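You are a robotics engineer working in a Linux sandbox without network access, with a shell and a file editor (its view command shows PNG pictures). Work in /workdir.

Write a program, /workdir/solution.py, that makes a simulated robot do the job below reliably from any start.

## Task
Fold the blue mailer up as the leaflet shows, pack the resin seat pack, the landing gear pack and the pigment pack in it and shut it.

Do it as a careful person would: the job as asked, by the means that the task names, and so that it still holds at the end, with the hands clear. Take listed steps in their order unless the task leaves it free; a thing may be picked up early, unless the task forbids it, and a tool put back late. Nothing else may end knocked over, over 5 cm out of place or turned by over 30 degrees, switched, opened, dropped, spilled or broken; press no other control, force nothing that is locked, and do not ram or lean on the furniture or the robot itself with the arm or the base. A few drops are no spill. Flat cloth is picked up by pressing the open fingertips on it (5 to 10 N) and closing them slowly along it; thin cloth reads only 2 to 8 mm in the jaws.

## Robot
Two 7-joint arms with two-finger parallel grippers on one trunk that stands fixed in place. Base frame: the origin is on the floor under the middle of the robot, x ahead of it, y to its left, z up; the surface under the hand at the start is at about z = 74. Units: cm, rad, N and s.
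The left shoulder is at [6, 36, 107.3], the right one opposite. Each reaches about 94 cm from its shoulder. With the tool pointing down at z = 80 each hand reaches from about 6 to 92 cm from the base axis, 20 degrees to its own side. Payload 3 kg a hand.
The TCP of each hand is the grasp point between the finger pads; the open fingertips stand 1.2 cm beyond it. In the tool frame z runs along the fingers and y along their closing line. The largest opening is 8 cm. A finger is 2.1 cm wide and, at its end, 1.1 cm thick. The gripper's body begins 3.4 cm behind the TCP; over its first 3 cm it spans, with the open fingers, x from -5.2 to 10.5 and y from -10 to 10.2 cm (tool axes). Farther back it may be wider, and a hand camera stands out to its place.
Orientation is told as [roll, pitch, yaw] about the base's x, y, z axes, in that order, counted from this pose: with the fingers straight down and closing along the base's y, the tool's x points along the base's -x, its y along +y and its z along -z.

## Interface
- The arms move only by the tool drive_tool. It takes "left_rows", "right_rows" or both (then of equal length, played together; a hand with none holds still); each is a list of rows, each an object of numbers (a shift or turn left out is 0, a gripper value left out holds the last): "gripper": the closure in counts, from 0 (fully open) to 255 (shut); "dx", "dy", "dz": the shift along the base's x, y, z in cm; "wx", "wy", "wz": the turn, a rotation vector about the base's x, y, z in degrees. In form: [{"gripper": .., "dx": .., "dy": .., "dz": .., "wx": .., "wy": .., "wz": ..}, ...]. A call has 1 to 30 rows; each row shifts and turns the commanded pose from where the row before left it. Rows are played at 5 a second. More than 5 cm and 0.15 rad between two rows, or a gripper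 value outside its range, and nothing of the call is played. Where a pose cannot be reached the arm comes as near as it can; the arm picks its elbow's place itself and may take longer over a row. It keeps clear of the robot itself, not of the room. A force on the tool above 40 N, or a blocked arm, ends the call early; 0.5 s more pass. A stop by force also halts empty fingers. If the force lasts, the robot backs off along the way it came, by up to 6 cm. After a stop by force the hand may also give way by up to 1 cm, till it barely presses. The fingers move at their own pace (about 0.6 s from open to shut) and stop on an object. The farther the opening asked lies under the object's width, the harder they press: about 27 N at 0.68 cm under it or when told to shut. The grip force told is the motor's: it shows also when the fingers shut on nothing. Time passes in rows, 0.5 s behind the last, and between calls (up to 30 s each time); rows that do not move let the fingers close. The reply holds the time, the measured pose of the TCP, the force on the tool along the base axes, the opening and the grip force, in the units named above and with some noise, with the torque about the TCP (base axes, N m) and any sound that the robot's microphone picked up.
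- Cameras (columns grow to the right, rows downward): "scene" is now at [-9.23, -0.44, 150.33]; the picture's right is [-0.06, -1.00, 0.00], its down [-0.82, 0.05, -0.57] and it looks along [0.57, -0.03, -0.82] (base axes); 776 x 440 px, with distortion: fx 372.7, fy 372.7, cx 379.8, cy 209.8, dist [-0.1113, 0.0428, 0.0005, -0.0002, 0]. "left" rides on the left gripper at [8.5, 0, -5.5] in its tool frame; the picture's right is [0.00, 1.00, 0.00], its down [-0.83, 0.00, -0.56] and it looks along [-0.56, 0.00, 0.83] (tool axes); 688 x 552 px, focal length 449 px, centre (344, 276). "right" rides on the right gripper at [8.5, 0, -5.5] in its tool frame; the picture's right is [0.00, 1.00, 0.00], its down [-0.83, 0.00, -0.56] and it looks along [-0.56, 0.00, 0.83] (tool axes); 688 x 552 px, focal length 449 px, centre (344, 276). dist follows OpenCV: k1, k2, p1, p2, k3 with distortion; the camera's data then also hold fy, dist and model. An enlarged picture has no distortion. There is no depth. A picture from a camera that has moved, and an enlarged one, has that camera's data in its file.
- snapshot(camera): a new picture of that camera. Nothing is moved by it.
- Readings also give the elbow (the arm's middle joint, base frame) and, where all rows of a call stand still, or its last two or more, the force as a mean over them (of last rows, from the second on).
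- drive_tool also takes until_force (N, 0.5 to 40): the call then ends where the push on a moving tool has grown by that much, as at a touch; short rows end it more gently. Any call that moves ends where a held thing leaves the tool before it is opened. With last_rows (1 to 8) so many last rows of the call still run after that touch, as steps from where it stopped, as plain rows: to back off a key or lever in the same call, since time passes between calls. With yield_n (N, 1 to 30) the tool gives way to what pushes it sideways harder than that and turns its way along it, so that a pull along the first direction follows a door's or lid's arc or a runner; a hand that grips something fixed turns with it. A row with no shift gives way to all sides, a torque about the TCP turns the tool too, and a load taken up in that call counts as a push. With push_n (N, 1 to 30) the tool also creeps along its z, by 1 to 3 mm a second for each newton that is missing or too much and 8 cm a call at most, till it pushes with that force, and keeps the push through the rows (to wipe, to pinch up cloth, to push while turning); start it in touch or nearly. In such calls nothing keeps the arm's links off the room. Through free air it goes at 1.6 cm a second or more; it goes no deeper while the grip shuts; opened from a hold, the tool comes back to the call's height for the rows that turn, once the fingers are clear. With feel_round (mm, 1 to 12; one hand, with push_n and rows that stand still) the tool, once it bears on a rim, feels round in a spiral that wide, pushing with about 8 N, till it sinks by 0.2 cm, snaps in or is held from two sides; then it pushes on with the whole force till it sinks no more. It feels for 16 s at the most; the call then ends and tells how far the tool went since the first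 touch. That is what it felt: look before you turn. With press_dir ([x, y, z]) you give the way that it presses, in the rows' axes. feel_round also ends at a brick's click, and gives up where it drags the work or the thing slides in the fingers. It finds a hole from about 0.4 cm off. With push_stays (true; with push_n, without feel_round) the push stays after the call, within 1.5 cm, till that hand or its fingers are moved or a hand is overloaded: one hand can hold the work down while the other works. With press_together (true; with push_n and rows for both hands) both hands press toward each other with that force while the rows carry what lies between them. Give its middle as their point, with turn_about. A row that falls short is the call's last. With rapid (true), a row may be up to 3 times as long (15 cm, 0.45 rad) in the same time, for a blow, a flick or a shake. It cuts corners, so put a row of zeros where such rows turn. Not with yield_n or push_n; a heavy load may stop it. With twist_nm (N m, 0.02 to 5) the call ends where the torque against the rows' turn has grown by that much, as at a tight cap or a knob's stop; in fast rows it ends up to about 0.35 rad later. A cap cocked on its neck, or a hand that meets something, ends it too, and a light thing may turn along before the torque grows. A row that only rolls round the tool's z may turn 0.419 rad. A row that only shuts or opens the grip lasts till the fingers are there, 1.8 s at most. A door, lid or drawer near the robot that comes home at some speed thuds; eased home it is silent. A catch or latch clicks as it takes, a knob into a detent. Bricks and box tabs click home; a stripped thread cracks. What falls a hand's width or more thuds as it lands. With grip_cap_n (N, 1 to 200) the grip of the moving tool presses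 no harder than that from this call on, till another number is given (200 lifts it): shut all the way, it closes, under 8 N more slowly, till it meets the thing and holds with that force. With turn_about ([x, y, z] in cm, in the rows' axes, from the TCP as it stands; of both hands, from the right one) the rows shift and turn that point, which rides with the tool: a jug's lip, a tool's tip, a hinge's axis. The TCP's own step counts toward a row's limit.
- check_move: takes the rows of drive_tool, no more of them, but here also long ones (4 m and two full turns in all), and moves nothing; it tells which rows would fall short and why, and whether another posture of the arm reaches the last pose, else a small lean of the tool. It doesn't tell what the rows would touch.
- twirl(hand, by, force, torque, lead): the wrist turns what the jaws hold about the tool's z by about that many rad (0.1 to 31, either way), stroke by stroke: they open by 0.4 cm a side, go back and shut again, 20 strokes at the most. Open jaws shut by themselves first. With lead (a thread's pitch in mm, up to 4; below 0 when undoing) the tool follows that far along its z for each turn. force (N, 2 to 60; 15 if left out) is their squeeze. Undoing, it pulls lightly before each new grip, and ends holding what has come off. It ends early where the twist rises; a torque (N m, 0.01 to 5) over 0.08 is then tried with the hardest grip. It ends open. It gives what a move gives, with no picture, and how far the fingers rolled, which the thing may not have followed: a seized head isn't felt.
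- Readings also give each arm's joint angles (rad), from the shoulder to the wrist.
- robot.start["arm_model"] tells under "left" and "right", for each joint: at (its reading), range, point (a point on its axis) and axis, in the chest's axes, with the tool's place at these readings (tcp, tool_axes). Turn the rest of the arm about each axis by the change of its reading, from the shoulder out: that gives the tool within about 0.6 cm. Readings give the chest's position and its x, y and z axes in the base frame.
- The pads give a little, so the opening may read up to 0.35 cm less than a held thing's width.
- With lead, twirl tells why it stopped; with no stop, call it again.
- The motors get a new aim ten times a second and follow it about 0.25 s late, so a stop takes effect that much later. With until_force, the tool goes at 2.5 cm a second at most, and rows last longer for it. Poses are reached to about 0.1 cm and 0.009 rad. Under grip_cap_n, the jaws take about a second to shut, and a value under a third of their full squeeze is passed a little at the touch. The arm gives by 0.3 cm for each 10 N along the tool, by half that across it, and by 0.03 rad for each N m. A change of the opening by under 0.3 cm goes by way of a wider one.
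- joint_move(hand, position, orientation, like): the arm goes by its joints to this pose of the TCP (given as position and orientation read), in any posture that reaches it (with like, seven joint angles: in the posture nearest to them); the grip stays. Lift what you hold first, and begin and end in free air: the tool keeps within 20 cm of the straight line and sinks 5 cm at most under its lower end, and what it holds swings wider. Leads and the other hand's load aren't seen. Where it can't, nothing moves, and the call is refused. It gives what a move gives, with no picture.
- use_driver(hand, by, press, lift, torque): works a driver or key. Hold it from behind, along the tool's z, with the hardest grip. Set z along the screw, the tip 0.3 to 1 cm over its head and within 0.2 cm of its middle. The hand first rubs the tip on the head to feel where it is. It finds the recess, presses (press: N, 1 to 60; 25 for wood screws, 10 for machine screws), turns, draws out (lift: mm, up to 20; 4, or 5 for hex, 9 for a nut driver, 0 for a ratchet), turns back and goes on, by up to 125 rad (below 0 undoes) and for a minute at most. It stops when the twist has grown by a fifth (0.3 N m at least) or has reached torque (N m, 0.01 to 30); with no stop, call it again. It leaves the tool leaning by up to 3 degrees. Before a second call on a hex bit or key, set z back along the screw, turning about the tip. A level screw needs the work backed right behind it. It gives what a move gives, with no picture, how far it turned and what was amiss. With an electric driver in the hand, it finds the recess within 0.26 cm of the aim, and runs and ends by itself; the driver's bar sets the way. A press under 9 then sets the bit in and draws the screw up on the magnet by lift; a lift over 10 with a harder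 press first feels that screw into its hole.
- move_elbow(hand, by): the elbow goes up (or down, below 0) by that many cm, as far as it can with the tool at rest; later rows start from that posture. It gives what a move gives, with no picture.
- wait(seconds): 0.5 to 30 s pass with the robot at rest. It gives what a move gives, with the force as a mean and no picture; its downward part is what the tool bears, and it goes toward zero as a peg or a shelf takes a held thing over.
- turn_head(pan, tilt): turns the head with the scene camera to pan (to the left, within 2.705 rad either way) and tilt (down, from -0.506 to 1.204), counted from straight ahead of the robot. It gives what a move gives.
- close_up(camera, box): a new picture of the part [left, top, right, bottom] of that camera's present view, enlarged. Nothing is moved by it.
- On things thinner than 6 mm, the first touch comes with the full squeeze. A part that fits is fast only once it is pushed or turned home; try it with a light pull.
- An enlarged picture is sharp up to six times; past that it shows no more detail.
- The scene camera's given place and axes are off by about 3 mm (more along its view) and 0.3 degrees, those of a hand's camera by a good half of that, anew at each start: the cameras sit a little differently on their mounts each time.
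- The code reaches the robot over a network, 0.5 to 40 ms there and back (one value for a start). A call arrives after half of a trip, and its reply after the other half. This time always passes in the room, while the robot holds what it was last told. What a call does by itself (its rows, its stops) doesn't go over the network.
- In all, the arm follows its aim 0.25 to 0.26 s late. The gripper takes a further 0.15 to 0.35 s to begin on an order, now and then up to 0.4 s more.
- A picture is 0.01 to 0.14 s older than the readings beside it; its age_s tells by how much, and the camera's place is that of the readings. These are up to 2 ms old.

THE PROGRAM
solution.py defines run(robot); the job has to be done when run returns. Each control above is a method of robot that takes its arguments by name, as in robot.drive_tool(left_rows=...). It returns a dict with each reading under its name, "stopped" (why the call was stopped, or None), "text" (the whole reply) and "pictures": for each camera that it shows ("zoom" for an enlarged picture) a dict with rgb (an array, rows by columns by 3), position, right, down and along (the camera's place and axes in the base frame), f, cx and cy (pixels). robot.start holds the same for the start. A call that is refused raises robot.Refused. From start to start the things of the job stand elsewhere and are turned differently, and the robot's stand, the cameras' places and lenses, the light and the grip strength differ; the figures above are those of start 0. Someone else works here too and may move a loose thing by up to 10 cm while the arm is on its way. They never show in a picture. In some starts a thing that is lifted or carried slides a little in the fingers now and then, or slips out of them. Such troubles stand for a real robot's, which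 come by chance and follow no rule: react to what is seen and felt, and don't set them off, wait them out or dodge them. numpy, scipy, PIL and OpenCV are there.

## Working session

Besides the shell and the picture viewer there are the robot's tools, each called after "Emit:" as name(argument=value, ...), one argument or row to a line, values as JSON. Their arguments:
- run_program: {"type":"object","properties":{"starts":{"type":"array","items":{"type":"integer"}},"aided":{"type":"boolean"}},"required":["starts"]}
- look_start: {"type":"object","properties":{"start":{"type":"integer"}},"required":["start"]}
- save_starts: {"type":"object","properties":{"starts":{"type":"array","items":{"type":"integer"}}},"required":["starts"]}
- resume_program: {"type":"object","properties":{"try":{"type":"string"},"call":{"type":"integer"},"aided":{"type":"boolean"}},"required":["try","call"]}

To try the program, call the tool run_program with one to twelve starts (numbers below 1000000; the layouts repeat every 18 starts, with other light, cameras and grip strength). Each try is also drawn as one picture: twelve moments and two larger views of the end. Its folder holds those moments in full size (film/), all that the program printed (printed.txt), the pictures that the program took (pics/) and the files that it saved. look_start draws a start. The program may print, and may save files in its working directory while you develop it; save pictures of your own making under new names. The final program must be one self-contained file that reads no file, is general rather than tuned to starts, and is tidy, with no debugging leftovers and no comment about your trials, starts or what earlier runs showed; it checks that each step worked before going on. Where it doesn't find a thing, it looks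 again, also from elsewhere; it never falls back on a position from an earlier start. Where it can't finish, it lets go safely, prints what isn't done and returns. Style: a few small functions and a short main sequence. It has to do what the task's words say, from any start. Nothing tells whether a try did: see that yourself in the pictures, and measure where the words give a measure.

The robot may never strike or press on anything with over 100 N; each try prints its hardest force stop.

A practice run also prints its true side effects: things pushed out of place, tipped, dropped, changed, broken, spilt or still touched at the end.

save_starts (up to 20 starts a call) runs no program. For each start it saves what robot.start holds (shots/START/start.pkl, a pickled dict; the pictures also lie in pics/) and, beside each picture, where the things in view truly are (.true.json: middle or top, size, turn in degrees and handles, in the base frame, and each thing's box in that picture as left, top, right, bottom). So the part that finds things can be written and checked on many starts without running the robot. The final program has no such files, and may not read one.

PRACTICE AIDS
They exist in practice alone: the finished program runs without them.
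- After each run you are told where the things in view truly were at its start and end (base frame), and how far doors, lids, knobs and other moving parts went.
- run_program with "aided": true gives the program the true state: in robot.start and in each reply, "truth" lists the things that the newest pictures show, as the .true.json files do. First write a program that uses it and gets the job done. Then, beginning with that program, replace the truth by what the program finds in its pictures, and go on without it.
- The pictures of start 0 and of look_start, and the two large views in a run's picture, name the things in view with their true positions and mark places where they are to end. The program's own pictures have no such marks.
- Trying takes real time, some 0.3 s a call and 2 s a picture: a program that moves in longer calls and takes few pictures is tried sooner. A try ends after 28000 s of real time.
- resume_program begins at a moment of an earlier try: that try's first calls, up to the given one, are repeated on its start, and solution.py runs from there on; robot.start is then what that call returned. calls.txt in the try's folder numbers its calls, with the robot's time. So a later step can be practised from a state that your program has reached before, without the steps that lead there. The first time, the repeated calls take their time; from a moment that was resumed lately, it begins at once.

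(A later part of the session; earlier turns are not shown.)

Emit:
run_program(
  starts=[136,137,138,139,140,141,142,143,144,145,146,147],
)

```text
start 136: the program ran to its end; ended at 858 s after 390 calls; force stops 0; side effects: none; picture: runs/126_start136/film.png
truly, at the start (base frame, cm): blue mailer middle [53.7, 10.1, 74.1], turned -76.0 degrees; resin seat pack middle [72.4, -33.8, 75.2], turned -159.0 degrees; blue mailer inside top [54.1, 10.2, 74.3], turned -76.0 degrees; landing gear pack middle [69.5, -27.3, 75.2], turned -156.0 degrees; pigment pack middle [66.5, -20.7, 75.2], turned -153.0 degrees; blue mailer back wall middle [61.5, 12.0, 74.1], turned to -0.0 degrees (shut 90.0, open 0.0); spares tray middle [69.5, -27.3, 74.4], turned -156.0 degrees; blue mailer left back ear middle [58.6, 23.4, 74.1], turned to 0.0 degrees (shut 90.0, open 0.0); blue mailer left outer wall middle [50.7, 22.5, 74.1], turned to -0.0 degrees (shut 90.0, open 0.0); blue mailer lid middle [69.2, 13.9, 74.1], turned to -0.0 degrees (shut 90.0, open 0.0); blue mailer left lid wing middle [66.6, 24.4, 74.1], turned to 0.0 degrees (shut 90.0, open 0.0); blue mailer left wall top middle [49.9, 25.7, 74.1], turned to -0.0 degrees (shut 90.0, open 0.0); blue mailer front wall middle [45.9, 8.2, 74.1], turned to -0.0 degrees (shut 90.0, open 0.0); blue mailer left front ear middle [43.2, 19.7, 74.1], turned to -0.0 degrees (shut 90.0, open 0.0); blue mailer left inner wall middle [49.2, 28.7, 74.1], turned to 0.0 degrees (shut 90.0, open 0.0); blue mailer right back ear middle [64.2, 0.6, 74.1], turned to 0.0 degrees (shut 90.0, open 0.0)
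truly, at the end (base frame, cm): blue mailer middle [52.4, 29.9, 74.1], turned -97.0 degrees; blue mailer left wall top middle [53.6, 39.4, 80.0], turned to 83.0 degrees (shut 90.0, open 0.0); blue mailer left outer wall middle [53.6, 39.7, 77.1], turned to 89.6 degrees (shut 90.0, open 0.0); blue mailer left inner wall middle [53.6, 39.0, 77.2], turned to 96.3 degrees (shut 90.0, open 0.0); blue mailer lid middle [52.5, 29.9, 79.7], turned to 91.3 degrees (shut 90.0, open 0.0); blue mailer front wall middle [47.3, 30.6, 77.0], turned to 89.1 degrees (shut 90.0, open 0.0); blue mailer tuck flap middle [47.6, 30.5, 76.9], turned to 88.2 degrees (shut 90.0, open 0.0); blue mailer back wall middle [57.5, 29.3, 77.1], turned to 91.3 degrees (shut 90.0, open 0.0); spares tray middle [69.5, -27.3, 74.4], turned -156.0 degrees; blue mailer right wall top middle [51.3, 20.5, 80.0], turned to 80.2 degrees (shut 90.0, open 0.0); blue mailer right lid wing middle [51.5, 21.4, 77.6], turned to 93.7 degrees (shut 90.0, open 0.0); blue mailer right inner wall middle [51.3, 20.8, 77.2], turned to 99.0 degrees (shut 90.0, open 0.0); blue mailer right outer wall middle [51.2, 20.1, 77.1], turned to 89.6 degrees (shut 90.0, open 0.0)
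truly, parts that move: blue mailer back wall turns from 90 (shut) to 0 (open) degrees: -0 at the start, -0.2 to 148.2 on the way, 91.3 at the end; blue mailer left back ear turns from 90 (shut) to 0 (open) degrees: 0 at the start, -27.8 to 172 on the way, 89.5 at the end; blue mailer left outer wall turns from 90 (shut) to 0 (open) degrees: -0 at the start, -0 to 90.4 on the way, 89.6 at the end; blue mailer lid turns from 90 (shut) to 0 (open) degrees: -0 at the start, -12.7 to 91.4 on the way, 91.3 at the end; blue mailer left lid wing turns from 90 (shut) to 0 (open) degrees: 0 at the start, -2.9 to 172 on the way, 93.6 at the end; blue mailer left wall top turns from 90 (shut) to 0 (open) degrees: -0 at the start, -0 to 89.9 on the way, 83 at the end; blue mailer front wall turns from 90 (shut) to 0 (open) degrees: -0 at the start, -8.7 to 145.5 on the way, 89.1 at the end; blue mailer left front ear turns from 90 (shut) to 0 (open) degrees: -0 at the start, -25.3 to 172 on the way, 89.5 at the end
The mailer is folded, packed and shut.

start 137: the program ran to its end; ended at 864 s after 389 calls; force stops 0; side effects: none; picture: runs/126_start137/film.png
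truly, at the start (base frame, cm): blue mailer middle [62.0, 11.0, 74.1], turned -70.0 degrees; resin seat pack middle [57.0, -34.4, 75.2], turned 116.0 degrees; blue mailer inside top [62.4, 11.1, 74.3], turned -70.0 degrees; landing gear pack middle [63.2, -30.9, 75.2], turned 119.0 degrees; pigment pack middle [69.5, -27.3, 75.2], turned 122.0 degrees; blue mailer left outer wall middle [57.6, 22.9, 74.1], turned to -0.0 degrees (shut 90.0, open 0.0); blue mailer left back ear middle [65.4, 24.7, 74.1], turned to 0.0 degrees (shut 90.0, open 0.0); blue mailer left wall top middle [56.5, 26.0, 74.1], turned to -0.0 degrees (shut 90.0, open 0.0); blue mailer back wall middle [69.6, 13.8, 74.1], turned to -0.0 degrees (shut 90.0, open 0.0); blue mailer left inner wall middle [55.4, 28.9, 74.1], turned to -0.0 degrees (shut 90.0, open 0.0); blue mailer left front ear middle [50.5, 19.2, 74.1], turned to -0.0 degrees (shut 90.0, open 0.0); spares tray middle [63.2, -30.9, 74.4], turned 119.0 degrees; blue mailer left lid wing middle [73.2, 26.6, 74.1], turned to 0.0 degrees (shut 90.0, open 0.0); blue mailer front wall middle [54.5, 8.2, 74.1], turned to 0.0 degrees (shut 90.0, open 0.0); blue mailer lid middle [77.0, 16.5, 74.1], turned to -0.0 degrees (shut 90.0, open 0.0); blue mailer right back ear middle [73.5, 2.7, 74.1], turned to 0.0 degrees (shut 90.0, open 0.0)
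truly, at the end (base frame, cm): blue mailer middle [52.4, 29.9, 74.1], turned -97.0 degrees; blue mailer left wall top middle [53.5, 39.4, 80.0], turned to 85.0 degrees (shut 90.0, open 0.0); blue mailer left outer wall middle [53.5, 39.7, 77.1], turned to 89.5 degrees (shut 90.0, open 0.0); blue mailer left inner wall middle [53.4, 39.0, 77.2], turned to 94.3 degrees (shut 90.0, open 0.0); blue mailer lid middle [52.4, 29.9, 79.7], turned to 91.4 degrees (shut 90.0, open 0.0); blue mailer front wall middle [47.2, 30.5, 77.0], turned to 89.0 degrees (shut 90.0, open 0.0); blue mailer tuck flap middle [47.5, 30.5, 76.9], turned to 88.2 degrees (shut 90.0, open 0.0); spares tray middle [63.2, -30.9, 74.4], turned 119.0 degrees; blue mailer back wall middle [57.4, 29.4, 77.1], turned to 91.3 degrees (shut 90.0, open 0.0); blue mailer right wall top middle [51.3, 20.5, 80.0], turned to 85.5 degrees (shut 90.0, open 0.0); blue mailer right lid wing middle [51.5, 21.4, 77.6], turned to 93.8 degrees (shut 90.0, open 0.0); blue mailer right inner wall middle [51.3, 20.9, 77.2], turned to 93.7 degrees (shut 90.0, open 0.0); blue mailer right outer wall middle [51.2, 20.2, 77.1], turned to 89.5 degrees (shut 90.0, open 0.0)
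truly, parts that move: blue mailer left outer wall turns from 90 (shut) to 0 (open) degrees: -0 at the start, -0 to 90.4 on the way, 89.5 at the end; blue mailer left back ear turns from 90 (shut) to 0 (open) degrees: 0 at the start, -25.5 to 172 on the way, 89.5 at the end; blue mailer left wall top turns from 90 (shut) to 0 (open) degrees: -0 at the start, -0.1 to 92.7 on the way, 85 at the end; blue mailer back wall turns from 90 (shut) to 0 (open) degrees: -0 at the start, -0.2 to 146.9 on the way, 91.3 at the end; blue mailer left inner wall turns from 90 (shut) to 0 (open) degrees: -0 at the start, -0.1 to 109.4 on the way, 94.3 at the end; blue mailer left front ear turns from 90 (shut) to 0 (open) degrees: -0 at the start, -27.9 to 172 on the way, 89.5 at the end; blue mailer left lid wing turns from 90 (shut) to 0 (open) degrees: 0 at the start, -3.5 to 172 on the way, 93.5 at the end; blue mailer front wall turns from 90 (shut) to 0 (open) degrees: 0 at the start, -8.8 to 146.7 on the way, 89 at the end
The mailer is folded, packed and shut.

start 138: the program ran to its end; ended at 856 s after 389 calls; force stops 0; side effects: none; picture: runs/126_start138/film.png
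truly, at the start (base frame, cm): blue mailer middle [48.0, 9.7, 74.1], turned -61.0 degrees; resin seat pack middle [45.7, -29.9, 75.2], turned 118.0 degrees; blue mailer inside top [48.3, 9.9, 74.3], turned -61.0 degrees; landing gear pack middle [51.8, -26.2, 75.2], turned 121.0 degrees; pigment pack middle [58.0, -22.5, 75.2], turned 124.0 degrees; spares tray middle [51.8, -26.2, 74.4], turned 121.0 degrees; blue mailer back wall middle [55.0, 13.7, 74.1], turned to -0.0 degrees (shut 90.0, open 0.0); blue mailer lid middle [61.9, 17.5, 74.1], turned to -0.0 degrees (shut 90.0, open 0.0); blue mailer right lid wing middle [67.2, 8.1, 74.1], turned to 0.0 degrees (shut 90.0, open 0.0); blue mailer right back ear middle [60.6, 3.4, 74.1], turned to 0.0 degrees (shut 90.0, open 0.0); blue mailer tuck flap middle [68.5, 21.2, 74.1], turned to -0.0 degrees (shut 90.0, open 0.0); blue mailer left lid wing middle [56.7, 27.0, 74.1], turned to 0.0 degrees (shut 90.0, open 0.0); blue mailer left back ear middle [49.2, 23.8, 74.1], turned to 0.0 degrees (shut 90.0, open 0.0); blue mailer right outer wall middle [54.2, -1.4, 74.1], turned to -0.0 degrees (shut 90.0, open 0.0); blue mailer right wall top middle [55.8, -4.2, 74.1], turned to -0.0 degrees (shut 90.0, open 0.0); blue mailer left outer wall middle [41.8, 20.9, 74.1], turned to -0.0 degrees (shut 90.0, open 0.0)
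truly, at the end (base frame, cm): blue mailer middle [47.7, 30.3, 74.1], turned -98.0 degrees; blue mailer left wall top middle [49.0, 39.8, 80.0], turned to 83.7 degrees (shut 90.0, open 0.0); blue mailer left outer wall middle [49.1, 40.1, 77.1], turned to 89.5 degrees (shut 90.0, open 0.0); blue mailer left inner wall middle [49.0, 39.4, 77.2], turned to 95.5 degrees (shut 90.0, open 0.0); spares tray middle [51.8, -26.2, 74.4], turned 121.0 degrees; blue mailer lid middle [47.7, 30.3, 79.7], turned to 91.8 degrees (shut 90.0, open 0.0); blue mailer front wall middle [42.5, 31.1, 77.0], turned to 89.5 degrees (shut 90.0, open 0.0); blue mailer tuck flap middle [42.8, 31.0, 76.9], turned to 87.7 degrees (shut 90.0, open 0.0); blue mailer back wall middle [52.7, 29.6, 77.1], turned to 90.8 degrees (shut 90.0, open 0.0); blue mailer right wall top middle [46.3, 20.9, 80.0], turned to 82.1 degrees (shut 90.0, open 0.0); blue mailer right lid wing middle [46.6, 21.8, 77.6], turned to 93.4 degrees (shut 90.0, open 0.0); blue mailer right inner wall middle [46.4, 21.3, 77.2], turned to 97.1 degrees (shut 90.0, open 0.0); blue mailer right outer wall middle [46.3, 20.6, 77.1], turned to 89.6 degrees (shut 90.0, open 0.0)
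truly, parts that move: blue mailer back wall turns from 90 (shut) to 0 (open) degrees: -0 at the start, -0.2 to 145.2 on the way, 90.8 at the end; blue mailer lid turns from 90 (shut) to 0 (open) degrees: -0 at the start, -10.9 to 91.8 on the way, 91.8 at the end; blue mailer right lid wing turns from 90 (shut) to 0 (open) degrees: 0 at the start, -12.6 to 172 on the way, 93.4 at the end; blue mailer right back ear turns from 90 (shut) to 0 (open) degrees: 0 at the start, -20.9 to 161.4 on the way, 89.4 at the end; blue mailer tuck flap turns from 90 (shut) to 0 (open) degrees: -0 at the start, -0.7 to 127 on the way, 87.7 at the end; blue mailer left lid wing turns from 90 (shut) to 0 (open) degrees: 0 at the start, -3 to 172 on the way, 93.8 at the end; blue mailer left back ear turns from 90 (shut) to 0 (open) degrees: 0 at the start, -20.9 to 172 on the way, 89.5 at the end; blue mailer right outer wall turns from 90 (shut) to 0 (open) degrees: -0 at the start, -0.4 to 90.3 on the way, 89.6 at the end
The mailer is folded, packed and shut.

start 139: the program ran to its end; ended at 1048 s after 495 calls; force stops 0; side effects: none; picture: runs/126_start139/film.png
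truly, at the start (base frame, cm): blue mailer middle [53.3, 16.5, 74.1], turned -83.0 degrees; resin seat pack middle [51.8, -32.4, 75.2], turned 169.0 degrees; blue mailer inside top [53.7, 16.6, 74.3], turned -83.0 degrees; landing gear pack middle [52.7, -25.3, 75.2], turned 172.0 degrees; pigment pack middle [53.7, -18.1, 75.2], turned 175.0 degrees; blue mailer back wall middle [61.3, 17.5, 74.1], turned to -0.0 degrees (shut 90.0, open 0.0); blue mailer front wall middle [45.4, 15.5, 74.1], turned to 0.0 degrees (shut 90.0, open 0.0); blue mailer left back ear middle [59.6, 29.2, 74.1], turned to 0.0 degrees (shut 90.0, open 0.0); blue mailer left outer wall middle [51.7, 29.1, 74.1], turned to -0.0 degrees (shut 90.0, open 0.0); blue mailer lid middle [69.1, 18.6, 74.1], turned to -0.0 degrees (shut 90.0, open 0.0); blue mailer right back ear middle [62.7, 5.9, 74.1], turned to 0.0 degrees (shut 90.0, open 0.0); blue mailer left wall top middle [51.3, 32.4, 74.1], turned to -0.0 degrees (shut 90.0, open 0.0); blue mailer left front ear middle [44.0, 27.1, 74.1], turned to -0.0 degrees (shut 90.0, open 0.0); blue mailer right outer wall middle [55.0, 3.9, 74.1], turned to -0.0 degrees (shut 90.0, open 0.0); spares tray middle [52.7, -25.3, 74.4], turned 172.0 degrees; blue mailer left lid wing middle [67.8, 29.3, 74.1], turned to 0.0 degrees (shut 90.0, open 0.0)
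truly, at the end (base frame, cm): blue mailer middle [47.7, 29.7, 74.1], turned -98.0 degrees; blue mailer left wall top middle [49.0, 39.2, 80.0], turned to 82.4 degrees (shut 90.0, open 0.0); blue mailer left outer wall middle [49.1, 39.5, 77.1], turned to 89.6 degrees (shut 90.0, open 0.0); blue mailer left inner wall middle [49.0, 38.8, 77.2], turned to 96.8 degrees (shut 90.0, open 0.0); spares tray middle [52.7, -25.3, 74.4], turned 172.0 degrees; blue mailer lid middle [47.8, 29.7, 79.7], turned to 92.0 degrees (shut 90.0, open 0.0); blue mailer front wall middle [42.6, 30.5, 77.0], turned to 89.0 degrees (shut 90.0, open 0.0); blue mailer tuck flap middle [42.9, 30.4, 76.9], turned to 87.5 degrees (shut 90.0, open 0.0); blue mailer back wall middle [52.8, 29.0, 77.1], turned to 90.7 degrees (shut 90.0, open 0.0); blue mailer right wall top middle [46.4, 20.3, 80.0], turned to 82.2 degrees (shut 90.0, open 0.0); blue mailer right lid wing middle [46.7, 21.3, 77.6], turned to 94.5 degrees (shut 90.0, open 0.0); blue mailer right inner wall middle [46.4, 20.7, 77.2], turned to 97.0 degrees (shut 90.0, open 0.0); blue mailer right outer wall middle [46.3, 20.0, 77.1], turned to 89.6 degrees (shut 90.0, open 0.0)
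truly, parts that move: blue mailer back wall turns from 90 (shut) to 0 (open) degrees: -0 at the start, -0.2 to 148.7 on the way, 90.7 at the end; blue mailer front wall turns from 90 (shut) to 0 (open) degrees: 0 at the start, -8.8 to 143.3 on the way, 89 at the end; blue mailer left back ear turns from 90 (shut) to 0 (open) degrees: 0 at the start, -30 to 172 on the way, 89.5 at the end; blue mailer left outer wall turns from 90 (shut) to 0 (open) degrees: -0 at the start, -0 to 90.4 on the way, 89.6 at the end; blue mailer lid turns from 90 (shut) to 0 (open) degrees: -0 at the start, -12.3 to 92 on the way, 92 at the end; blue mailer right back ear turns from 90 (shut) to 0 (open) degrees: 0 at the start, -30 to 163.2 on the way, 89.4 at the end; blue mailer left wall top turns from 90 (shut) to 0 (open) degrees: -0 at the start, -0 to 93.1 on the way, 82.4 at the end; blue mailer left front ear turns from 90 (shut) to 0 (open) degrees: -0 at the start, -19.5 to 172 on the way, 89.4 at the end
Trouble: the right side's tab is not in its slot
The mailer is folded, packed and shut.

start 140: the program ran to its end; ended at 885 s after 408 calls; force stops 0; side effects: none; picture: runs/126_start140/film.png
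truly, at the start (base frame, cm): blue mailer middle [55.0, 15.7, 74.1], turned -54.0 degrees; resin seat pack middle [53.3, -33.9, 75.2], turned 155.0 degrees; blue mailer inside top [55.3, 16.0, 74.3], turned -54.0 degrees; landing gear pack middle [56.0, -27.2, 75.2], turned 158.0 degrees; pigment pack middle [58.7, -20.6, 75.2], turned 161.0 degrees; spares tray middle [56.0, -27.2, 74.4], turned 158.0 degrees; blue mailer front wall middle [48.4, 11.1, 74.1], turned to 0.0 degrees (shut 90.0, open 0.0); blue mailer back wall middle [61.5, 20.4, 74.1], turned to -0.0 degrees (shut 90.0, open 0.0); blue mailer right outer wall middle [62.4, 5.4, 74.1], turned to -0.0 degrees (shut 90.0, open 0.0); blue mailer right front ear middle [55.4, 1.6, 74.1], turned to -0.0 degrees (shut 90.0, open 0.0); blue mailer left outer wall middle [47.5, 26.1, 74.1], turned to -0.0 degrees (shut 90.0, open 0.0); blue mailer right back ear middle [68.2, 10.8, 74.1], turned to 0.0 degrees (shut 90.0, open 0.0); blue mailer left front ear middle [41.7, 20.7, 74.1], turned to -0.0 degrees (shut 90.0, open 0.0); blue mailer right wall top middle [64.3, 2.8, 74.1], turned to -0.0 degrees (shut 90.0, open 0.0); blue mailer left back ear middle [54.5, 29.9, 74.1], turned to 0.0 degrees (shut 90.0, open 0.0); blue mailer lid middle [67.9, 25.0, 74.1], turned to -0.0 degrees (shut 90.0, open 0.0)
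truly, at the end (base frame, cm): blue mailer middle [48.1, 30.1, 74.1], turned -98.0 degrees; blue mailer left wall top middle [49.3, 39.5, 80.0], turned to 85.9 degrees (shut 90.0, open 0.0); blue mailer left outer wall middle [49.4, 39.8, 77.1], turned to 89.5 degrees (shut 90.0, open 0.0); blue mailer left inner wall middle [49.3, 39.1, 77.2], turned to 93.4 degrees (shut 90.0, open 0.0); spares tray middle [56.0, -27.2, 74.4], turned 158.0 degrees; blue mailer lid middle [48.1, 30.1, 79.7], turned to 91.3 degrees (shut 90.0, open 0.0); blue mailer front wall middle [42.9, 30.8, 77.0], turned to 89.0 degrees (shut 90.0, open 0.0); blue mailer tuck flap middle [43.2, 30.7, 76.9], turned to 88.2 degrees (shut 90.0, open 0.0); blue mailer back wall middle [53.1, 29.4, 77.1], turned to 91.3 degrees (shut 90.0, open 0.0); blue mailer right wall top middle [46.8, 20.6, 80.0], turned to 87.4 degrees (shut 90.0, open 0.0); blue mailer right lid wing middle [47.0, 21.6, 77.6], turned to 95.1 degrees (shut 90.0, open 0.0); blue mailer right inner wall middle [46.8, 21.0, 77.2], turned to 91.9 degrees (shut 90.0, open 0.0); blue mailer right outer wall middle [46.7, 20.3, 77.1], turned to 89.5 degrees (shut 90.0, open 0.0)
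truly, parts that move: blue mailer front wall turns from 90 (shut) to 0 (open) degrees: 0 at the start, -7.9 to 144 on the way, 89 at the end; blue mailer back wall turns from 90 (shut) to 0 (open) degrees: -0 at the start, -0.5 to 148.7 on the way, 91.3 at the end; blue mailer right outer wall turns from 90 (shut) to 0 (open) degrees: -0 at the start, -1 to 90.5 on the way, 89.5 at the end; blue mailer right front ear turns from 90 (shut) to 0 (open) degrees: -0 at the start, -21.4 to 172 on the way, 89.4 at the end; blue mailer left outer wall turns from 90 (shut) to 0 (open) degrees: -0 at the start, -0 to 90.4 on the way, 89.5 at the end; blue mailer right back ear turns from 90 (shut) to 0 (open) degrees: 0 at the start, -30.3 to 161.9 on the way, 89.5 at the end; blue mailer left front ear turns from 90 (shut) to 0 (open) degrees: -0 at the start, -21.4 to 172 on the way, 89.4 at the end; blue mailer right wall top turns from 90 (shut) to 0 (open) degrees: -0 at the start, -0.5 to 88.8 on the way, 87.4 at the end
The mailer is folded, packed and shut.

start 141: the program ran to its end; ended at 871 s after 397 calls; force stops 0; side effects: none; picture: runs/126_start141/film.png
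truly, at the start (base frame, cm): blue mailer middle [62.5, 12.3, 74.1], turned -87.0 degrees; resin seat pack middle [56.3, -24.8, 75.2], turned 94.0 degrees; blue mailer inside top [62.9, 12.3, 74.3], turned -87.0 degrees; landing gear pack middle [63.5, -23.9, 75.2], turned 97.0 degrees; pigment pack middle [70.6, -23.0, 75.2], turned 100.0 degrees; blue mailer left front ear middle [54.0, 23.6, 74.1], turned to -0.0 degrees (shut 90.0, open 0.0); blue mailer front wall middle [54.5, 11.8, 74.1], turned to 0.0 degrees (shut 90.0, open 0.0); spares tray middle [63.5, -23.9, 74.4], turned 97.0 degrees; blue mailer left outer wall middle [61.9, 25.0, 74.1], turned to -0.0 degrees (shut 90.0, open 0.0); blue mailer left wall top middle [61.7, 28.2, 74.1], turned to -0.0 degrees (shut 90.0, open 0.0); blue mailer left inner wall middle [61.6, 31.4, 74.1], turned to -0.0 degrees (shut 90.0, open 0.0); blue mailer right front ear middle [55.3, 0.1, 74.1], turned to -0.0 degrees (shut 90.0, open 0.0); blue mailer left back ear middle [69.8, 24.4, 74.1], turned to 0.0 degrees (shut 90.0, open 0.0); blue mailer back wall middle [70.6, 12.7, 74.1], turned to -0.0 degrees (shut 90.0, open 0.0); blue mailer right outer wall middle [63.2, -0.5, 74.1], turned to -0.0 degrees (shut 90.0, open 0.0); blue mailer right wall top middle [63.4, -3.7, 74.1], turned to -0.0 degrees (shut 90.0, open 0.0)
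truly, at the end (base frame, cm): blue mailer middle [57.0, 30.0, 74.1], turned -96.0 degrees; blue mailer left wall top middle [58.1, 39.4, 80.0], turned to 84.1 degrees (shut 90.0, open 0.0); blue mailer left outer wall middle [58.1, 39.8, 77.1], turned to 89.5 degrees (shut 90.0, open 0.0); blue mailer left inner wall middle [58.0, 39.1, 77.2], turned to 95.2 degrees (shut 90.0, open 0.0); blue mailer lid middle [57.0, 30.0, 79.7], turned to 91.4 degrees (shut 90.0, open 0.0); blue mailer front wall middle [51.8, 30.6, 77.0], turned to 89.0 degrees (shut 90.0, open 0.0); blue mailer tuck flap middle [52.1, 30.5, 76.9], turned to 88.2 degrees (shut 90.0, open 0.0); spares tray middle [63.5, -23.9, 74.4], turned 97.0 degrees; blue mailer back wall middle [62.1, 29.4, 77.1], turned to 91.3 degrees (shut 90.0, open 0.0); blue mailer right wall top middle [55.9, 20.5, 80.0], turned to 79.8 degrees (shut 90.0, open 0.0); blue mailer right lid wing middle [56.1, 21.5, 77.6], turned to 94.1 degrees (shut 90.0, open 0.0); blue mailer right inner wall middle [56.0, 20.9, 77.3], turned to 99.3 degrees (shut 90.0, open 0.0); blue mailer right outer wall middle [55.9, 20.2, 77.1], turned to 89.6 degrees (shut 90.0, open 0.0)
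truly, parts that move: blue mailer left front ear turns from 90 (shut) to 0 (open) degrees: -0 at the start, -21.5 to 172 on the way, 89.4 at the end; blue mailer front wall turns from 90 (shut) to 0 (open) degrees: 0 at the start, -10.2 to 144.1 on the way, 89 at the end; blue mailer left outer wall turns from 90 (shut) to 0 (open) degrees: -0 at the start, -0.1 to 90.4 on the way, 89.5 at the end; blue mailer left wall top turns from 90 (shut) to 0 (open) degrees: -0 at the start, -0 to 91.3 on the way, 84.1 at the end; blue mailer left inner wall turns from 90 (shut) to 0 (open) degrees: -0 at the start, -0 to 109.8 on the way, 95.2 at the end; blue mailer right front ear turns from 90 (shut) to 0 (open) degrees: -0 at the start, -21.5 to 172 on the way, 89.5 at the end; blue mailer left back ear turns from 90 (shut) to 0 (open) degrees: 0 at the start, -25.6 to 171.8 on the way, 89.5 at the end; blue mailer back wall turns from 90 (shut) to 0 (open) degrees: -0 at the start, -0.8 to 146.9 on the way, 91.3 at the end
The mailer is folded, packed and shut.

start 142: the program ran to its end; ended at 868 s after 394 calls; force stops 0; side effects: none; picture: runs/126_start142/film.png
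truly, at the start (base frame, cm): blue mailer middle [64.8, 13.0, 74.1], turned -53.0 degrees; resin seat pack middle [60.7, -15.0, 75.2], turned 65.0 degrees; blue mailer inside top [65.1, 13.3, 74.3], turned -53.0 degrees; landing gear pack middle [67.3, -17.7, 75.2], turned 68.0 degrees; pigment pack middle [74.0, -20.4, 75.2], turned 71.0 degrees; blue mailer left outer wall middle [57.1, 23.3, 74.1], turned to -0.0 degrees (shut 90.0, open 0.0); blue mailer left front ear middle [51.4, 17.7, 74.1], turned to -0.0 degrees (shut 90.0, open 0.0); blue mailer left wall top middle [55.2, 25.9, 74.1], turned to -0.0 degrees (shut 90.0, open 0.0); blue mailer left inner wall middle [53.3, 28.4, 74.1], turned to -0.0 degrees (shut 90.0, open 0.0); blue mailer front wall middle [58.3, 8.3, 74.1], turned to 0.0 degrees (shut 90.0, open 0.0); blue mailer left back ear middle [64.1, 27.2, 74.1], turned to 0.0 degrees (shut 90.0, open 0.0); blue mailer back wall middle [71.2, 17.9, 74.1], turned to -0.0 degrees (shut 90.0, open 0.0); blue mailer left lid wing middle [71.1, 31.3, 74.1], turned to 0.0 degrees (shut 90.0, open 0.0); spares tray middle [67.3, -17.7, 74.4], turned 68.0 degrees; blue mailer lid middle [77.5, 22.6, 74.1], turned to -0.0 degrees (shut 90.0, open 0.0); blue mailer right front ear middle [65.4, -1.1, 74.1], turned to -0.0 degrees (shut 90.0, open 0.0)
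truly, at the end (base frame, cm): blue mailer middle [52.1, 30.1, 74.1], turned -98.0 degrees; blue mailer left wall top middle [53.4, 39.5, 80.0], turned to 80.3 degrees (shut 90.0, open 0.0); blue mailer left outer wall middle [53.5, 39.9, 77.1], turned to 89.6 degrees (shut 90.0, open 0.0); blue mailer left inner wall middle [53.4, 39.2, 77.2], turned to 98.9 degrees (shut 90.0, open 0.0); blue mailer lid middle [52.1, 30.1, 79.7], turned to 91.3 degrees (shut 90.0, open 0.0); blue mailer front wall middle [46.9, 30.8, 77.0], turned to 89.0 degrees (shut 90.0, open 0.0); blue mailer tuck flap middle [47.2, 30.8, 76.9], turned to 88.2 degrees (shut 90.0, open 0.0); blue mailer back wall middle [57.1, 29.4, 77.1], turned to 91.3 degrees (shut 90.0, open 0.0); spares tray middle [67.3, -17.7, 74.4], turned 68.0 degrees; blue mailer right wall top middle [50.7, 20.7, 80.0], turned to 85.5 degrees (shut 90.0, open 0.0); blue mailer right lid wing middle [51.0, 21.7, 77.6], turned to 94.9 degrees (shut 90.0, open 0.0); blue mailer right inner wall middle [50.8, 21.1, 77.2], turned to 93.8 degrees (shut 90.0, open 0.0); blue mailer right outer wall middle [50.7, 20.4, 77.1], turned to 89.5 degrees (shut 90.0, open 0.0)
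truly, parts that move: blue mailer left outer wall turns from 90 (shut) to 0 (open) degrees: -0 at the start, -0.1 to 90.4 on the way, 89.6 at the end; blue mailer left front ear turns from 90 (shut) to 0 (open) degrees: -0 at the start, -22.8 to 172 on the way, 89.5 at the end; blue mailer left wall top turns from 90 (shut) to 0 (open) degrees: -0 at the start, -0 to 91.8 on the way, 80.3 at the end; blue mailer left inner wall turns from 90 (shut) to 0 (open) degrees: -0 at the start, -0 to 109.1 on the way, 98.9 at the end; blue mailer front wall turns from 90 (shut) to 0 (open) degrees: 0 at the start, -7.1 to 144.6 on the way, 89 at the end; blue mailer left back ear turns from 90 (shut) to 0 (open) degrees: 0 at the start, -27.8 to 172 on the way, 89.5 at the end; blue mailer back wall turns from 90 (shut) to 0 (open) degrees: -0 at the start, -0.3 to 148.1 on the way, 91.3 at the end; blue mailer left lid wing turns from 90 (shut) to 0 (open) degrees: 0 at the start, -2.9 to 172 on the way, 93.7 at the end
The mailer is folded, packed and shut.

start 143: the program ran to its end; ended at 873 s after 399 calls; force stops 0; side effects: none; picture: runs/126_start143/film.png
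truly, at the start (base frame, cm): blue mailer middle [59.2, 12.9, 74.1], turned -61.0 degrees; resin seat pack middle [59.9, -29.9, 75.2], turned 139.0 degrees; blue mailer inside top [59.6, 13.1, 74.3], turned -61.0 degrees; landing gear pack middle [64.3, -24.3, 75.2], turned 142.0 degrees; pigment pack middle [68.8, -18.6, 75.2], turned 145.0 degrees; spares tray middle [64.3, -24.3, 74.4], turned 142.0 degrees; blue mailer front wall middle [52.2, 9.0, 74.1], turned to 0.0 degrees (shut 90.0, open 0.0); blue mailer left front ear middle [46.7, 19.4, 74.1], turned to -0.0 degrees (shut 90.0, open 0.0); blue mailer left outer wall middle [53.1, 24.0, 74.1], turned to -0.0 degrees (shut 90.0, open 0.0); blue mailer back wall middle [66.3, 16.7, 74.1], turned to -0.0 degrees (shut 90.0, open 0.0); blue mailer left wall top middle [51.6, 26.9, 74.1], turned to -0.0 degrees (shut 90.0, open 0.0); blue mailer right front ear middle [57.9, -1.2, 74.1], turned to -0.0 degrees (shut 90.0, open 0.0); blue mailer left back ear middle [60.5, 27.0, 74.1], turned to 0.0 degrees (shut 90.0, open 0.0); blue mailer right outer wall middle [65.4, 1.7, 74.1], turned to -0.0 degrees (shut 90.0, open 0.0); blue mailer left inner wall middle [50.1, 29.6, 74.1], turned to -0.0 degrees (shut 90.0, open 0.0); blue mailer right wall top middle [66.9, -1.2, 74.1], turned to -0.0 degrees (shut 90.0, open 0.0)
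truly, at the end (base frame, cm): blue mailer middle [47.4, 29.8, 74.1], turned -97.0 degrees; blue mailer left wall top middle [48.6, 39.3, 80.0], turned to 86.4 degrees (shut 90.0, open 0.0); blue mailer left outer wall middle [48.6, 39.6, 77.1], turned to 89.5 degrees (shut 90.0, open 0.0); blue mailer left inner wall middle [48.6, 38.9, 77.2], turned to 92.9 degrees (shut 90.0, open 0.0); blue mailer lid middle [47.5, 29.8, 79.7], turned to 91.4 degrees (shut 90.0, open 0.0); blue mailer front wall middle [42.3, 30.5, 77.0], turned to 89.0 degrees (shut 90.0, open 0.0); blue mailer tuck flap middle [42.6, 30.4, 76.9], turned to 88.2 degrees (shut 90.0, open 0.0); blue mailer back wall middle [52.5, 29.2, 77.1], turned to 91.3 degrees (shut 90.0, open 0.0); spares tray middle [64.3, -24.3, 74.4], turned 142.0 degrees; blue mailer right wall top middle [46.3, 20.4, 80.0], turned to 88.8 degrees (shut 90.0, open 0.0); blue mailer right lid wing middle [46.5, 21.3, 77.6], turned to 93.9 degrees (shut 90.0, open 0.0); blue mailer right inner wall middle [46.3, 20.7, 77.1], turned to 90.5 degrees (shut 90.0, open 0.0); blue mailer right outer wall middle [46.2, 20.0, 77.1], turned to 89.5 degrees (shut 90.0, open 0.0)
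truly, parts that move: blue mailer front wall turns from 90 (shut) to 0 (open) degrees: 0 at the start, -7.7 to 144.8 on the way, 89 at the end; blue mailer left front ear turns from 90 (shut) to 0 (open) degrees: -0 at the start, -23.5 to 172.1 on the way, 89.4 at the end; blue mailer left outer wall turns from 90 (shut) to 0 (open) degrees: -0 at the start, -0.1 to 90.4 on the way, 89.5 at the end; blue mailer back wall turns from 90 (shut) to 0 (open) degrees: -0 at the start, -0.2 to 146.8 on the way, 91.3 at the end; blue mailer left wall top turns from 90 (shut) to 0 (open) degrees: -0 at the start, -0 to 90.4 on the way, 86.4 at the end; blue mailer right front ear turns from 90 (shut) to 0 (open) degrees: -0 at the start, -23.5 to 172 on the way, 89.4 at the end; blue mailer left back ear turns from 90 (shut) to 0 (open) degrees: 0 at the start, -25.4 to 171.5 on the way, 89.5 at the end; blue mailer right outer wall turns from 90 (shut) to 0 (open) degrees: -0 at the start, -0.5 to 90.5 on the way, 89.5 at the end
The mailer is folded, packed and shut.

start 144: the program ran to its end; ended at 881 s after 395 calls; force stops 0; side effects: none; picture: runs/126_start144/film.png
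truly, at the start (base frame, cm): blue mailer middle [44.9, 16.3, 74.1], turned -112.0 degrees; resin seat pack middle [46.3, -14.7, 75.2], turned -36.0 degrees; blue mailer inside top [45.2, 16.1, 74.3], turned -112.0 degrees; landing gear pack middle [42.4, -20.7, 75.2], turned -33.0 degrees; pigment pack middle [38.5, -26.7, 75.2], turned -30.0 degrees; blue mailer left back ear middle [56.6, 24.2, 74.1], turned to 0.0 degrees (shut 90.0, open 0.0); blue mailer left outer wall middle [49.6, 28.1, 74.1], turned to -0.0 degrees (shut 90.0, open 0.0); blue mailer back wall middle [52.4, 13.3, 74.1], turned to -0.0 degrees (shut 90.0, open 0.0); blue mailer left wall top middle [50.9, 31.1, 74.1], turned to -0.0 degrees (shut 90.0, open 0.0); blue mailer left front ear middle [41.9, 30.1, 74.1], turned to -0.0 degrees (shut 90.0, open 0.0); blue mailer left lid wing middle [63.7, 20.3, 74.1], turned to 0.0 degrees (shut 90.0, open 0.0); blue mailer left inner wall middle [52.0, 34.0, 74.1], turned to -0.0 degrees (shut 90.0, open 0.0); blue mailer front wall middle [37.4, 19.3, 74.1], turned to 0.0 degrees (shut 90.0, open 0.0); blue mailer lid middle [59.7, 10.3, 74.1], turned to -0.0 degrees (shut 90.0, open 0.0); blue mailer right back ear middle [47.8, 2.4, 74.1], turned to 0.0 degrees (shut 90.0, open 0.0); blue mailer right outer wall middle [40.1, 4.5, 74.1], turned to -0.0 degrees (shut 90.0, open 0.0)
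truly, at the end (base frame, cm): blue mailer middle [47.5, 29.8, 74.1], turned -96.0 degrees; blue mailer left wall top middle [48.5, 39.2, 80.0], turned to 85.9 degrees (shut 90.0, open 0.0); blue mailer left outer wall middle [48.5, 39.6, 77.1], turned to 89.5 degrees (shut 90.0, open 0.0); blue mailer left inner wall middle [48.4, 38.9, 77.2], turned to 93.4 degrees (shut 90.0, open 0.0); spares tray middle [42.4, -20.7, 74.4], turned -33.0 degrees; blue mailer lid middle [47.5, 29.8, 79.7], turned to 91.3 degrees (shut 90.0, open 0.0); blue mailer back wall middle [52.5, 29.2, 77.1], turned to 91.3 degrees (shut 90.0, open 0.0); blue mailer front wall middle [42.3, 30.3, 77.0], turned to 89.0 degrees (shut 90.0, open 0.0); blue mailer tuck flap middle [42.6, 30.3, 76.9], turned to 88.2 degrees (shut 90.0, open 0.0); blue mailer right wall top middle [46.5, 20.3, 80.0], turned to 80.3 degrees (shut 90.0, open 0.0); blue mailer right lid wing middle [46.7, 21.3, 77.6], turned to 94.1 degrees (shut 90.0, open 0.0); blue mailer right inner wall middle [46.5, 20.7, 77.2], turned to 98.9 degrees (shut 90.0, open 0.0); blue mailer right outer wall middle [46.4, 20.0, 77.1], turned to 89.6 degrees (shut 90.0, open 0.0)
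truly, parts that move: blue mailer left back ear turns from 90 (shut) to 0 (open) degrees: 0 at the start, -34.2 to 172 on the way, 89.5 at the end; blue mailer left outer wall turns from 90 (shut) to 0 (open) degrees: -0 at the start, -0 to 90.5 on the way, 89.5 at the end; blue mailer back wall turns from 90 (shut) to 0 (open) degrees: -0 at the start, -0.3 to 149.6 on the way, 91.3 at the end; blue mailer left wall top turns from 90 (shut) to 0 (open) degrees: -0 at the start, -0 to 92.8 on the way, 85.9 at the end; blue mailer left front ear turns from 90 (shut) to 0 (open) degrees: -0 at the start, -27.9 to 172 on the way, 89.4 at the end; blue mailer left lid wing turns from 90 (shut) to 0 (open) degrees: 0 at the start, -3.6 to 172 on the way, 94.4 at the end; blue mailer left inner wall turns from 90 (shut) to 0 (open) degrees: -0 at the start, -0 to 108.2 on the way, 93.4 at the end; blue mailer front wall turns from 90 (shut) to 0 (open) degrees: 0 at the start, -7.9 to 146.9 on the way, 89 at the end
The mailer is folded, packed and shut.

start 145: the program ran to its end; ended at 850 s after 389 calls; force stops 0; side effects: none; picture: runs/126_start145/film.png
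truly, at the start (base frame, cm): blue mailer middle [59.6, 5.2, 74.1], turned -106.0 degrees; resin seat pack middle [65.7, -21.7, 75.2], turned -1.0 degrees; blue mailer inside top [60.0, 5.1, 74.3], turned -106.0 degrees; landing gear pack middle [66.0, -28.9, 75.2], turned 2.0 degrees; pigment pack middle [66.3, -36.1, 75.2], turned 5.0 degrees; spares tray middle [66.0, -28.9, 74.4], turned 2.0 degrees; blue mailer left outer wall middle [63.2, 17.4, 74.1], turned to -0.0 degrees (shut 90.0, open 0.0); blue mailer left wall top middle [64.1, 20.5, 74.1], turned to -0.0 degrees (shut 90.0, open 0.0); blue mailer left inner wall middle [65.0, 23.6, 74.1], turned to -0.0 degrees (shut 90.0, open 0.0); blue mailer left back ear middle [70.5, 14.3, 74.1], turned to 0.0 degrees (shut 90.0, open 0.0); blue mailer left front ear middle [55.3, 18.7, 74.1], turned to -0.0 degrees (shut 90.0, open 0.0); blue mailer left lid wing middle [78.0, 11.1, 74.1], turned to 0.0 degrees (shut 90.0, open 0.0); blue mailer back wall middle [67.4, 2.9, 74.1], turned to -0.0 degrees (shut 90.0, open 0.0); blue mailer front wall middle [51.9, 7.4, 74.1], turned to 0.0 degrees (shut 90.0, open 0.0); blue mailer right inner wall middle [54.3, -13.2, 74.1], turned to -0.0 degrees (shut 90.0, open 0.0); blue mailer lid middle [75.0, 0.7, 74.1], turned to -0.0 degrees (shut 90.0, open 0.0)
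truly, at the end (base frame, cm): blue mailer middle [52.0, 30.2, 74.1], turned -97.0 degrees; blue mailer left wall top middle [53.2, 39.6, 80.0], turned to 81.7 degrees (shut 90.0, open 0.0); blue mailer left outer wall middle [53.2, 40.0, 77.1], turned to 89.6 degrees (shut 90.0, open 0.0); blue mailer left inner wall middle [53.1, 39.3, 77.2], turned to 97.5 degrees (shut 90.0, open 0.0); blue mailer lid middle [52.0, 30.2, 79.7], turned to 91.4 degrees (shut 90.0, open 0.0); blue mailer front wall middle [46.8, 30.8, 77.0], turned to 89.0 degrees (shut 90.0, open 0.0); blue mailer tuck flap middle [47.1, 30.8, 76.9], turned to 88.1 degrees (shut 90.0, open 0.0); blue mailer back wall middle [57.0, 29.5, 77.1], turned to 91.2 degrees (shut 90.0, open 0.0); spares tray middle [66.0, -28.9, 74.4], turned 2.0 degrees; blue mailer right wall top middle [50.8, 20.7, 80.0], turned to 79.2 degrees (shut 90.0, open 0.0); blue mailer right lid wing middle [51.0, 21.7, 77.6], turned to 93.7 degrees (shut 90.0, open 0.0); blue mailer right inner wall middle [50.8, 21.1, 77.3], turned to 100.0 degrees (shut 90.0, open 0.0); blue mailer right outer wall middle [50.8, 20.4, 77.1], turned to 89.6 degrees (shut 90.0, open 0.0)
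truly, parts that move: blue mailer left outer wall turns from 90 (shut) to 0 (open) degrees: -0 at the start, -0 to 90.4 on the way, 89.6 at the end; blue mailer left wall top turns from 90 (shut) to 0 (open) degrees: -0 at the start, -0 to 93.5 on the way, 81.7 at the end; blue mailer left inner wall turns from 90 (shut) to 0 (open) degrees: -0 at the start, -0 to 108.7 on the way, 97.5 at the end; blue mailer left back ear turns from 90 (shut) to 0 (open) degrees: 0 at the start, -23.5 to 172 on the way, 89.5 at the end; blue mailer left front ear turns from 90 (shut) to 0 (open) degrees: -0 at the start, -23.9 to 172 on the way, 89.5 at the end; blue mailer left lid wing turns from 90 (shut) to 0 (open) degrees: 0 at the start, -2.7 to 172 on the way, 93 at the end; blue mailer back wall turns from 90 (shut) to 0 (open) degrees: -0 at the start, -0.1 to 146.2 on the way, 91.2 at the end; blue mailer front wall turns from 90 (shut) to 0 (open) degrees: 0 at the start, -8.9 to 144.9 on the way, 89 at the end
The mailer is folded, packed and shut.

start 146: the program ran to its end; ended at 860 s after 397 calls; force stops 0; side effects: none; picture: runs/126_start146/film.png
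truly, at the start (base frame, cm): blue mailer middle [57.6, 18.5, 74.1], turned -60.0 degrees; resin seat pack middle [73.2, -10.0, 75.2], turned -25.0 degrees; blue mailer inside top [58.0, 18.7, 74.3], turned -60.0 degrees; landing gear pack middle [70.5, -16.7, 75.2], turned -22.0 degrees; pigment pack middle [67.8, -23.4, 75.2], turned -19.0 degrees; blue mailer left front ear middle [44.9, 24.8, 74.1], turned to -0.0 degrees (shut 90.0, open 0.0); blue mailer front wall middle [50.7, 14.5, 74.1], turned to 0.0 degrees (shut 90.0, open 0.0); blue mailer left outer wall middle [51.2, 29.6, 74.1], turned to -0.0 degrees (shut 90.0, open 0.0); blue mailer left wall top middle [49.6, 32.4, 74.1], turned to -0.0 degrees (shut 90.0, open 0.0); blue mailer left inner wall middle [48.1, 35.1, 74.1], turned to -0.0 degrees (shut 90.0, open 0.0); blue mailer left back ear middle [58.6, 32.7, 74.1], turned to 0.0 degrees (shut 90.0, open 0.0); blue mailer back wall middle [64.6, 22.6, 74.1], turned to -0.0 degrees (shut 90.0, open 0.0); blue mailer right front ear middle [56.6, 4.4, 74.1], turned to -0.0 degrees (shut 90.0, open 0.0); blue mailer right outer wall middle [64.0, 7.5, 74.1], turned to -0.0 degrees (shut 90.0, open 0.0); blue mailer left lid wing middle [66.0, 35.9, 74.1], turned to 0.0 degrees (shut 90.0, open 0.0); blue mailer lid middle [71.4, 26.5, 74.1], turned to -0.0 degrees (shut 90.0, open 0.0)
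truly, at the end (base frame, cm): blue mailer middle [52.5, 30.0, 74.1], turned -97.0 degrees; blue mailer left wall top middle [53.7, 39.4, 80.0], turned to 82.8 degrees (shut 90.0, open 0.0); blue mailer left outer wall middle [53.7, 39.8, 77.1], turned to 89.6 degrees (shut 90.0, open 0.0); blue mailer left inner wall middle [53.6, 39.0, 77.2], turned to 96.4 degrees (shut 90.0, open 0.0); blue mailer lid middle [52.5, 30.0, 79.7], turned to 91.5 degrees (shut 90.0, open 0.0); blue mailer front wall middle [47.3, 30.6, 77.0], turned to 89.0 degrees (shut 90.0, open 0.0); blue mailer tuck flap middle [47.7, 30.6, 76.9], turned to 88.1 degrees (shut 90.0, open 0.0); blue mailer back wall middle [57.6, 29.4, 77.1], turned to 91.2 degrees (shut 90.0, open 0.0); blue mailer right wall top middle [51.4, 20.5, 80.0], turned to 80.0 degrees (shut 90.0, open 0.0); blue mailer right lid wing middle [51.6, 21.4, 77.6], turned to 92.5 degrees (shut 90.0, open 0.0); spares tray middle [70.5, -16.7, 74.4], turned -22.0 degrees; blue mailer right inner wall middle [51.4, 20.9, 77.3], turned to 99.2 degrees (shut 90.0, open 0.0); blue mailer right outer wall middle [51.3, 20.2, 77.1], turned to 89.6 degrees (shut 90.0, open 0.0)
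truly, parts that move: blue mailer left front ear turns from 90 (shut) to 0 (open) degrees: -0 at the start, -27.9 to 172 on the way, 89.4 at the end; blue mailer front wall turns from 90 (shut) to 0 (open) degrees: 0 at the start, -8.6 to 146.8 on the way, 89 at the end; blue mailer left outer wall turns from 90 (shut) to 0 (open) degrees: -0 at the start, -0 to 90.5 on the way, 89.6 at the end; blue mailer left wall top turns from 90 (shut) to 0 (open) degrees: -0 at the start, -0 to 90.7 on the way, 82.8 at the end; blue mailer left inner wall turns from 90 (shut) to 0 (open) degrees: -0 at the start, -0 to 110 on the way, 96.4 at the end; blue mailer left back ear turns from 90 (shut) to 0 (open) degrees: 0 at the start, -27.8 to 172 on the way, 89.5 at the end; blue mailer back wall turns from 90 (shut) to 0 (open) degrees: -0 at the start, -0.2 to 148 on the way, 91.2 at the end; blue mailer right front ear turns from 90 (shut) to 0 (open) degrees: -0 at the start, -27.9 to 172 on the way, 89.5 at the end
The mailer is folded, packed and shut.

start 147: the program ran to its end; ended at 866 s after 391 calls; force stops 0; side effects: none; picture: runs/126_start147/film.png
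truly, at the start (base frame, cm): blue mailer middle [40.3, 23.2, 74.1], turned -101.0 degrees; resin seat pack middle [43.9, -17.6, 75.2], turned 12.0 degrees; blue mailer inside top [40.7, 23.2, 74.3], turned -101.0 degrees; landing gear pack middle [45.8, -24.6, 75.2], turned 15.0 degrees; pigment pack middle [47.6, -31.6, 75.2], turned 18.0 degrees; spares tray middle [45.8, -24.6, 74.4], turned 15.0 degrees; blue mailer left lid wing middle [58.0, 30.9, 74.1], turned to 0.0 degrees (shut 90.0, open 0.0); blue mailer lid middle [55.9, 20.3, 74.1], turned to -0.0 degrees (shut 90.0, open 0.0); blue mailer tuck flap middle [63.3, 18.9, 74.1], turned to -0.0 degrees (shut 90.0, open 0.0); blue mailer left back ear middle [50.2, 33.3, 74.1], turned to 0.0 degrees (shut 90.0, open 0.0); mailer leaflet middle [73.9, -5.4, 87.3], turned -107.0 degrees; blue mailer back wall middle [48.2, 21.7, 74.1], turned to -0.0 degrees (shut 90.0, open 0.0); blue mailer left outer wall middle [42.6, 35.8, 74.1], turned to -0.0 degrees (shut 90.0, open 0.0); blue mailer right lid wing middle [54.0, 9.7, 74.1], turned to 0.0 degrees (shut 90.0, open 0.0); blue mailer left wall top middle [43.2, 39.0, 74.1], turned to -0.0 degrees (shut 90.0, open 0.0); blue mailer left inner wall middle [43.8, 42.0, 74.1], turned to -0.0 degrees (shut 90.0, open 0.0)
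truly, at the end (base frame, cm): blue mailer middle [47.7, 29.9, 74.1], turned -97.0 degrees; blue mailer left wall top middle [48.9, 39.3, 80.0], turned to 84.3 degrees (shut 90.0, open 0.0); blue mailer left outer wall middle [48.9, 39.6, 77.1], turned to 89.5 degrees (shut 90.0, open 0.0); blue mailer left inner wall middle [48.8, 38.9, 77.2], turned to 95.0 degrees (shut 90.0, open 0.0); spares tray middle [45.8, -24.6, 74.4], turned 15.0 degrees; blue mailer lid middle [47.7, 29.9, 79.7], turned to 91.4 degrees (shut 90.0, open 0.0); blue mailer front wall middle [42.5, 30.5, 77.0], turned to 89.0 degrees (shut 90.0, open 0.0); blue mailer tuck flap middle [42.8, 30.5, 76.9], turned to 88.2 degrees (shut 90.0, open 0.0); blue mailer back wall middle [52.7, 29.2, 77.1], turned to 91.3 degrees (shut 90.0, open 0.0); blue mailer right wall top middle [46.5, 20.4, 80.0], turned to 85.9 degrees (shut 90.0, open 0.0); blue mailer right lid wing middle [46.7, 21.3, 77.6], turned to 92.5 degrees (shut 90.0, open 0.0); blue mailer right inner wall middle [46.6, 20.8, 77.2], turned to 93.3 degrees (shut 90.0, open 0.0); blue mailer right outer wall middle [46.5, 20.1, 77.1], turned to 89.5 degrees (shut 90.0, open 0.0); mailer leaflet middle [73.9, -5.4, 87.3], turned -107.0 degrees
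truly, parts that move: blue mailer left lid wing turns from 90 (shut) to 0 (open) degrees: 0 at the start, -4.3 to 172 on the way, 92.8 at the end; blue mailer lid turns from 90 (shut) to 0 (open) degrees: -0 at the start, -11.4 to 91.4 on the way, 91.4 at the end; blue mailer tuck flap turns from 90 (shut) to 0 (open) degrees: -0 at the start, -0 to 122.4 on the way, 88.2 at the end; blue mailer left back ear turns from 90 (shut) to 0 (open) degrees: 0 at the start, -23 to 172 on the way, 89.5 at the end; blue mailer back wall turns from 90 (shut) to 0 (open) degrees: -0 at the start, -1.8 to 146 on the way, 91.3 at the end; blue mailer left outer wall turns from 90 (shut) to 0 (open) degrees: -0 at the start, -0.1 to 90.4 on the way, 89.5 at the end; blue mailer right lid wing turns from 90 (shut) to 0 (open) degrees: 0 at the start, -13 to 172 on the way, 92.5 at the end; blue mailer left wall top turns from 90 (shut) to 0 (open) degrees: -0 at the start, -0 to 91.5 on the way, 84.3 at the end
The mailer is folded, packed and shut.
```

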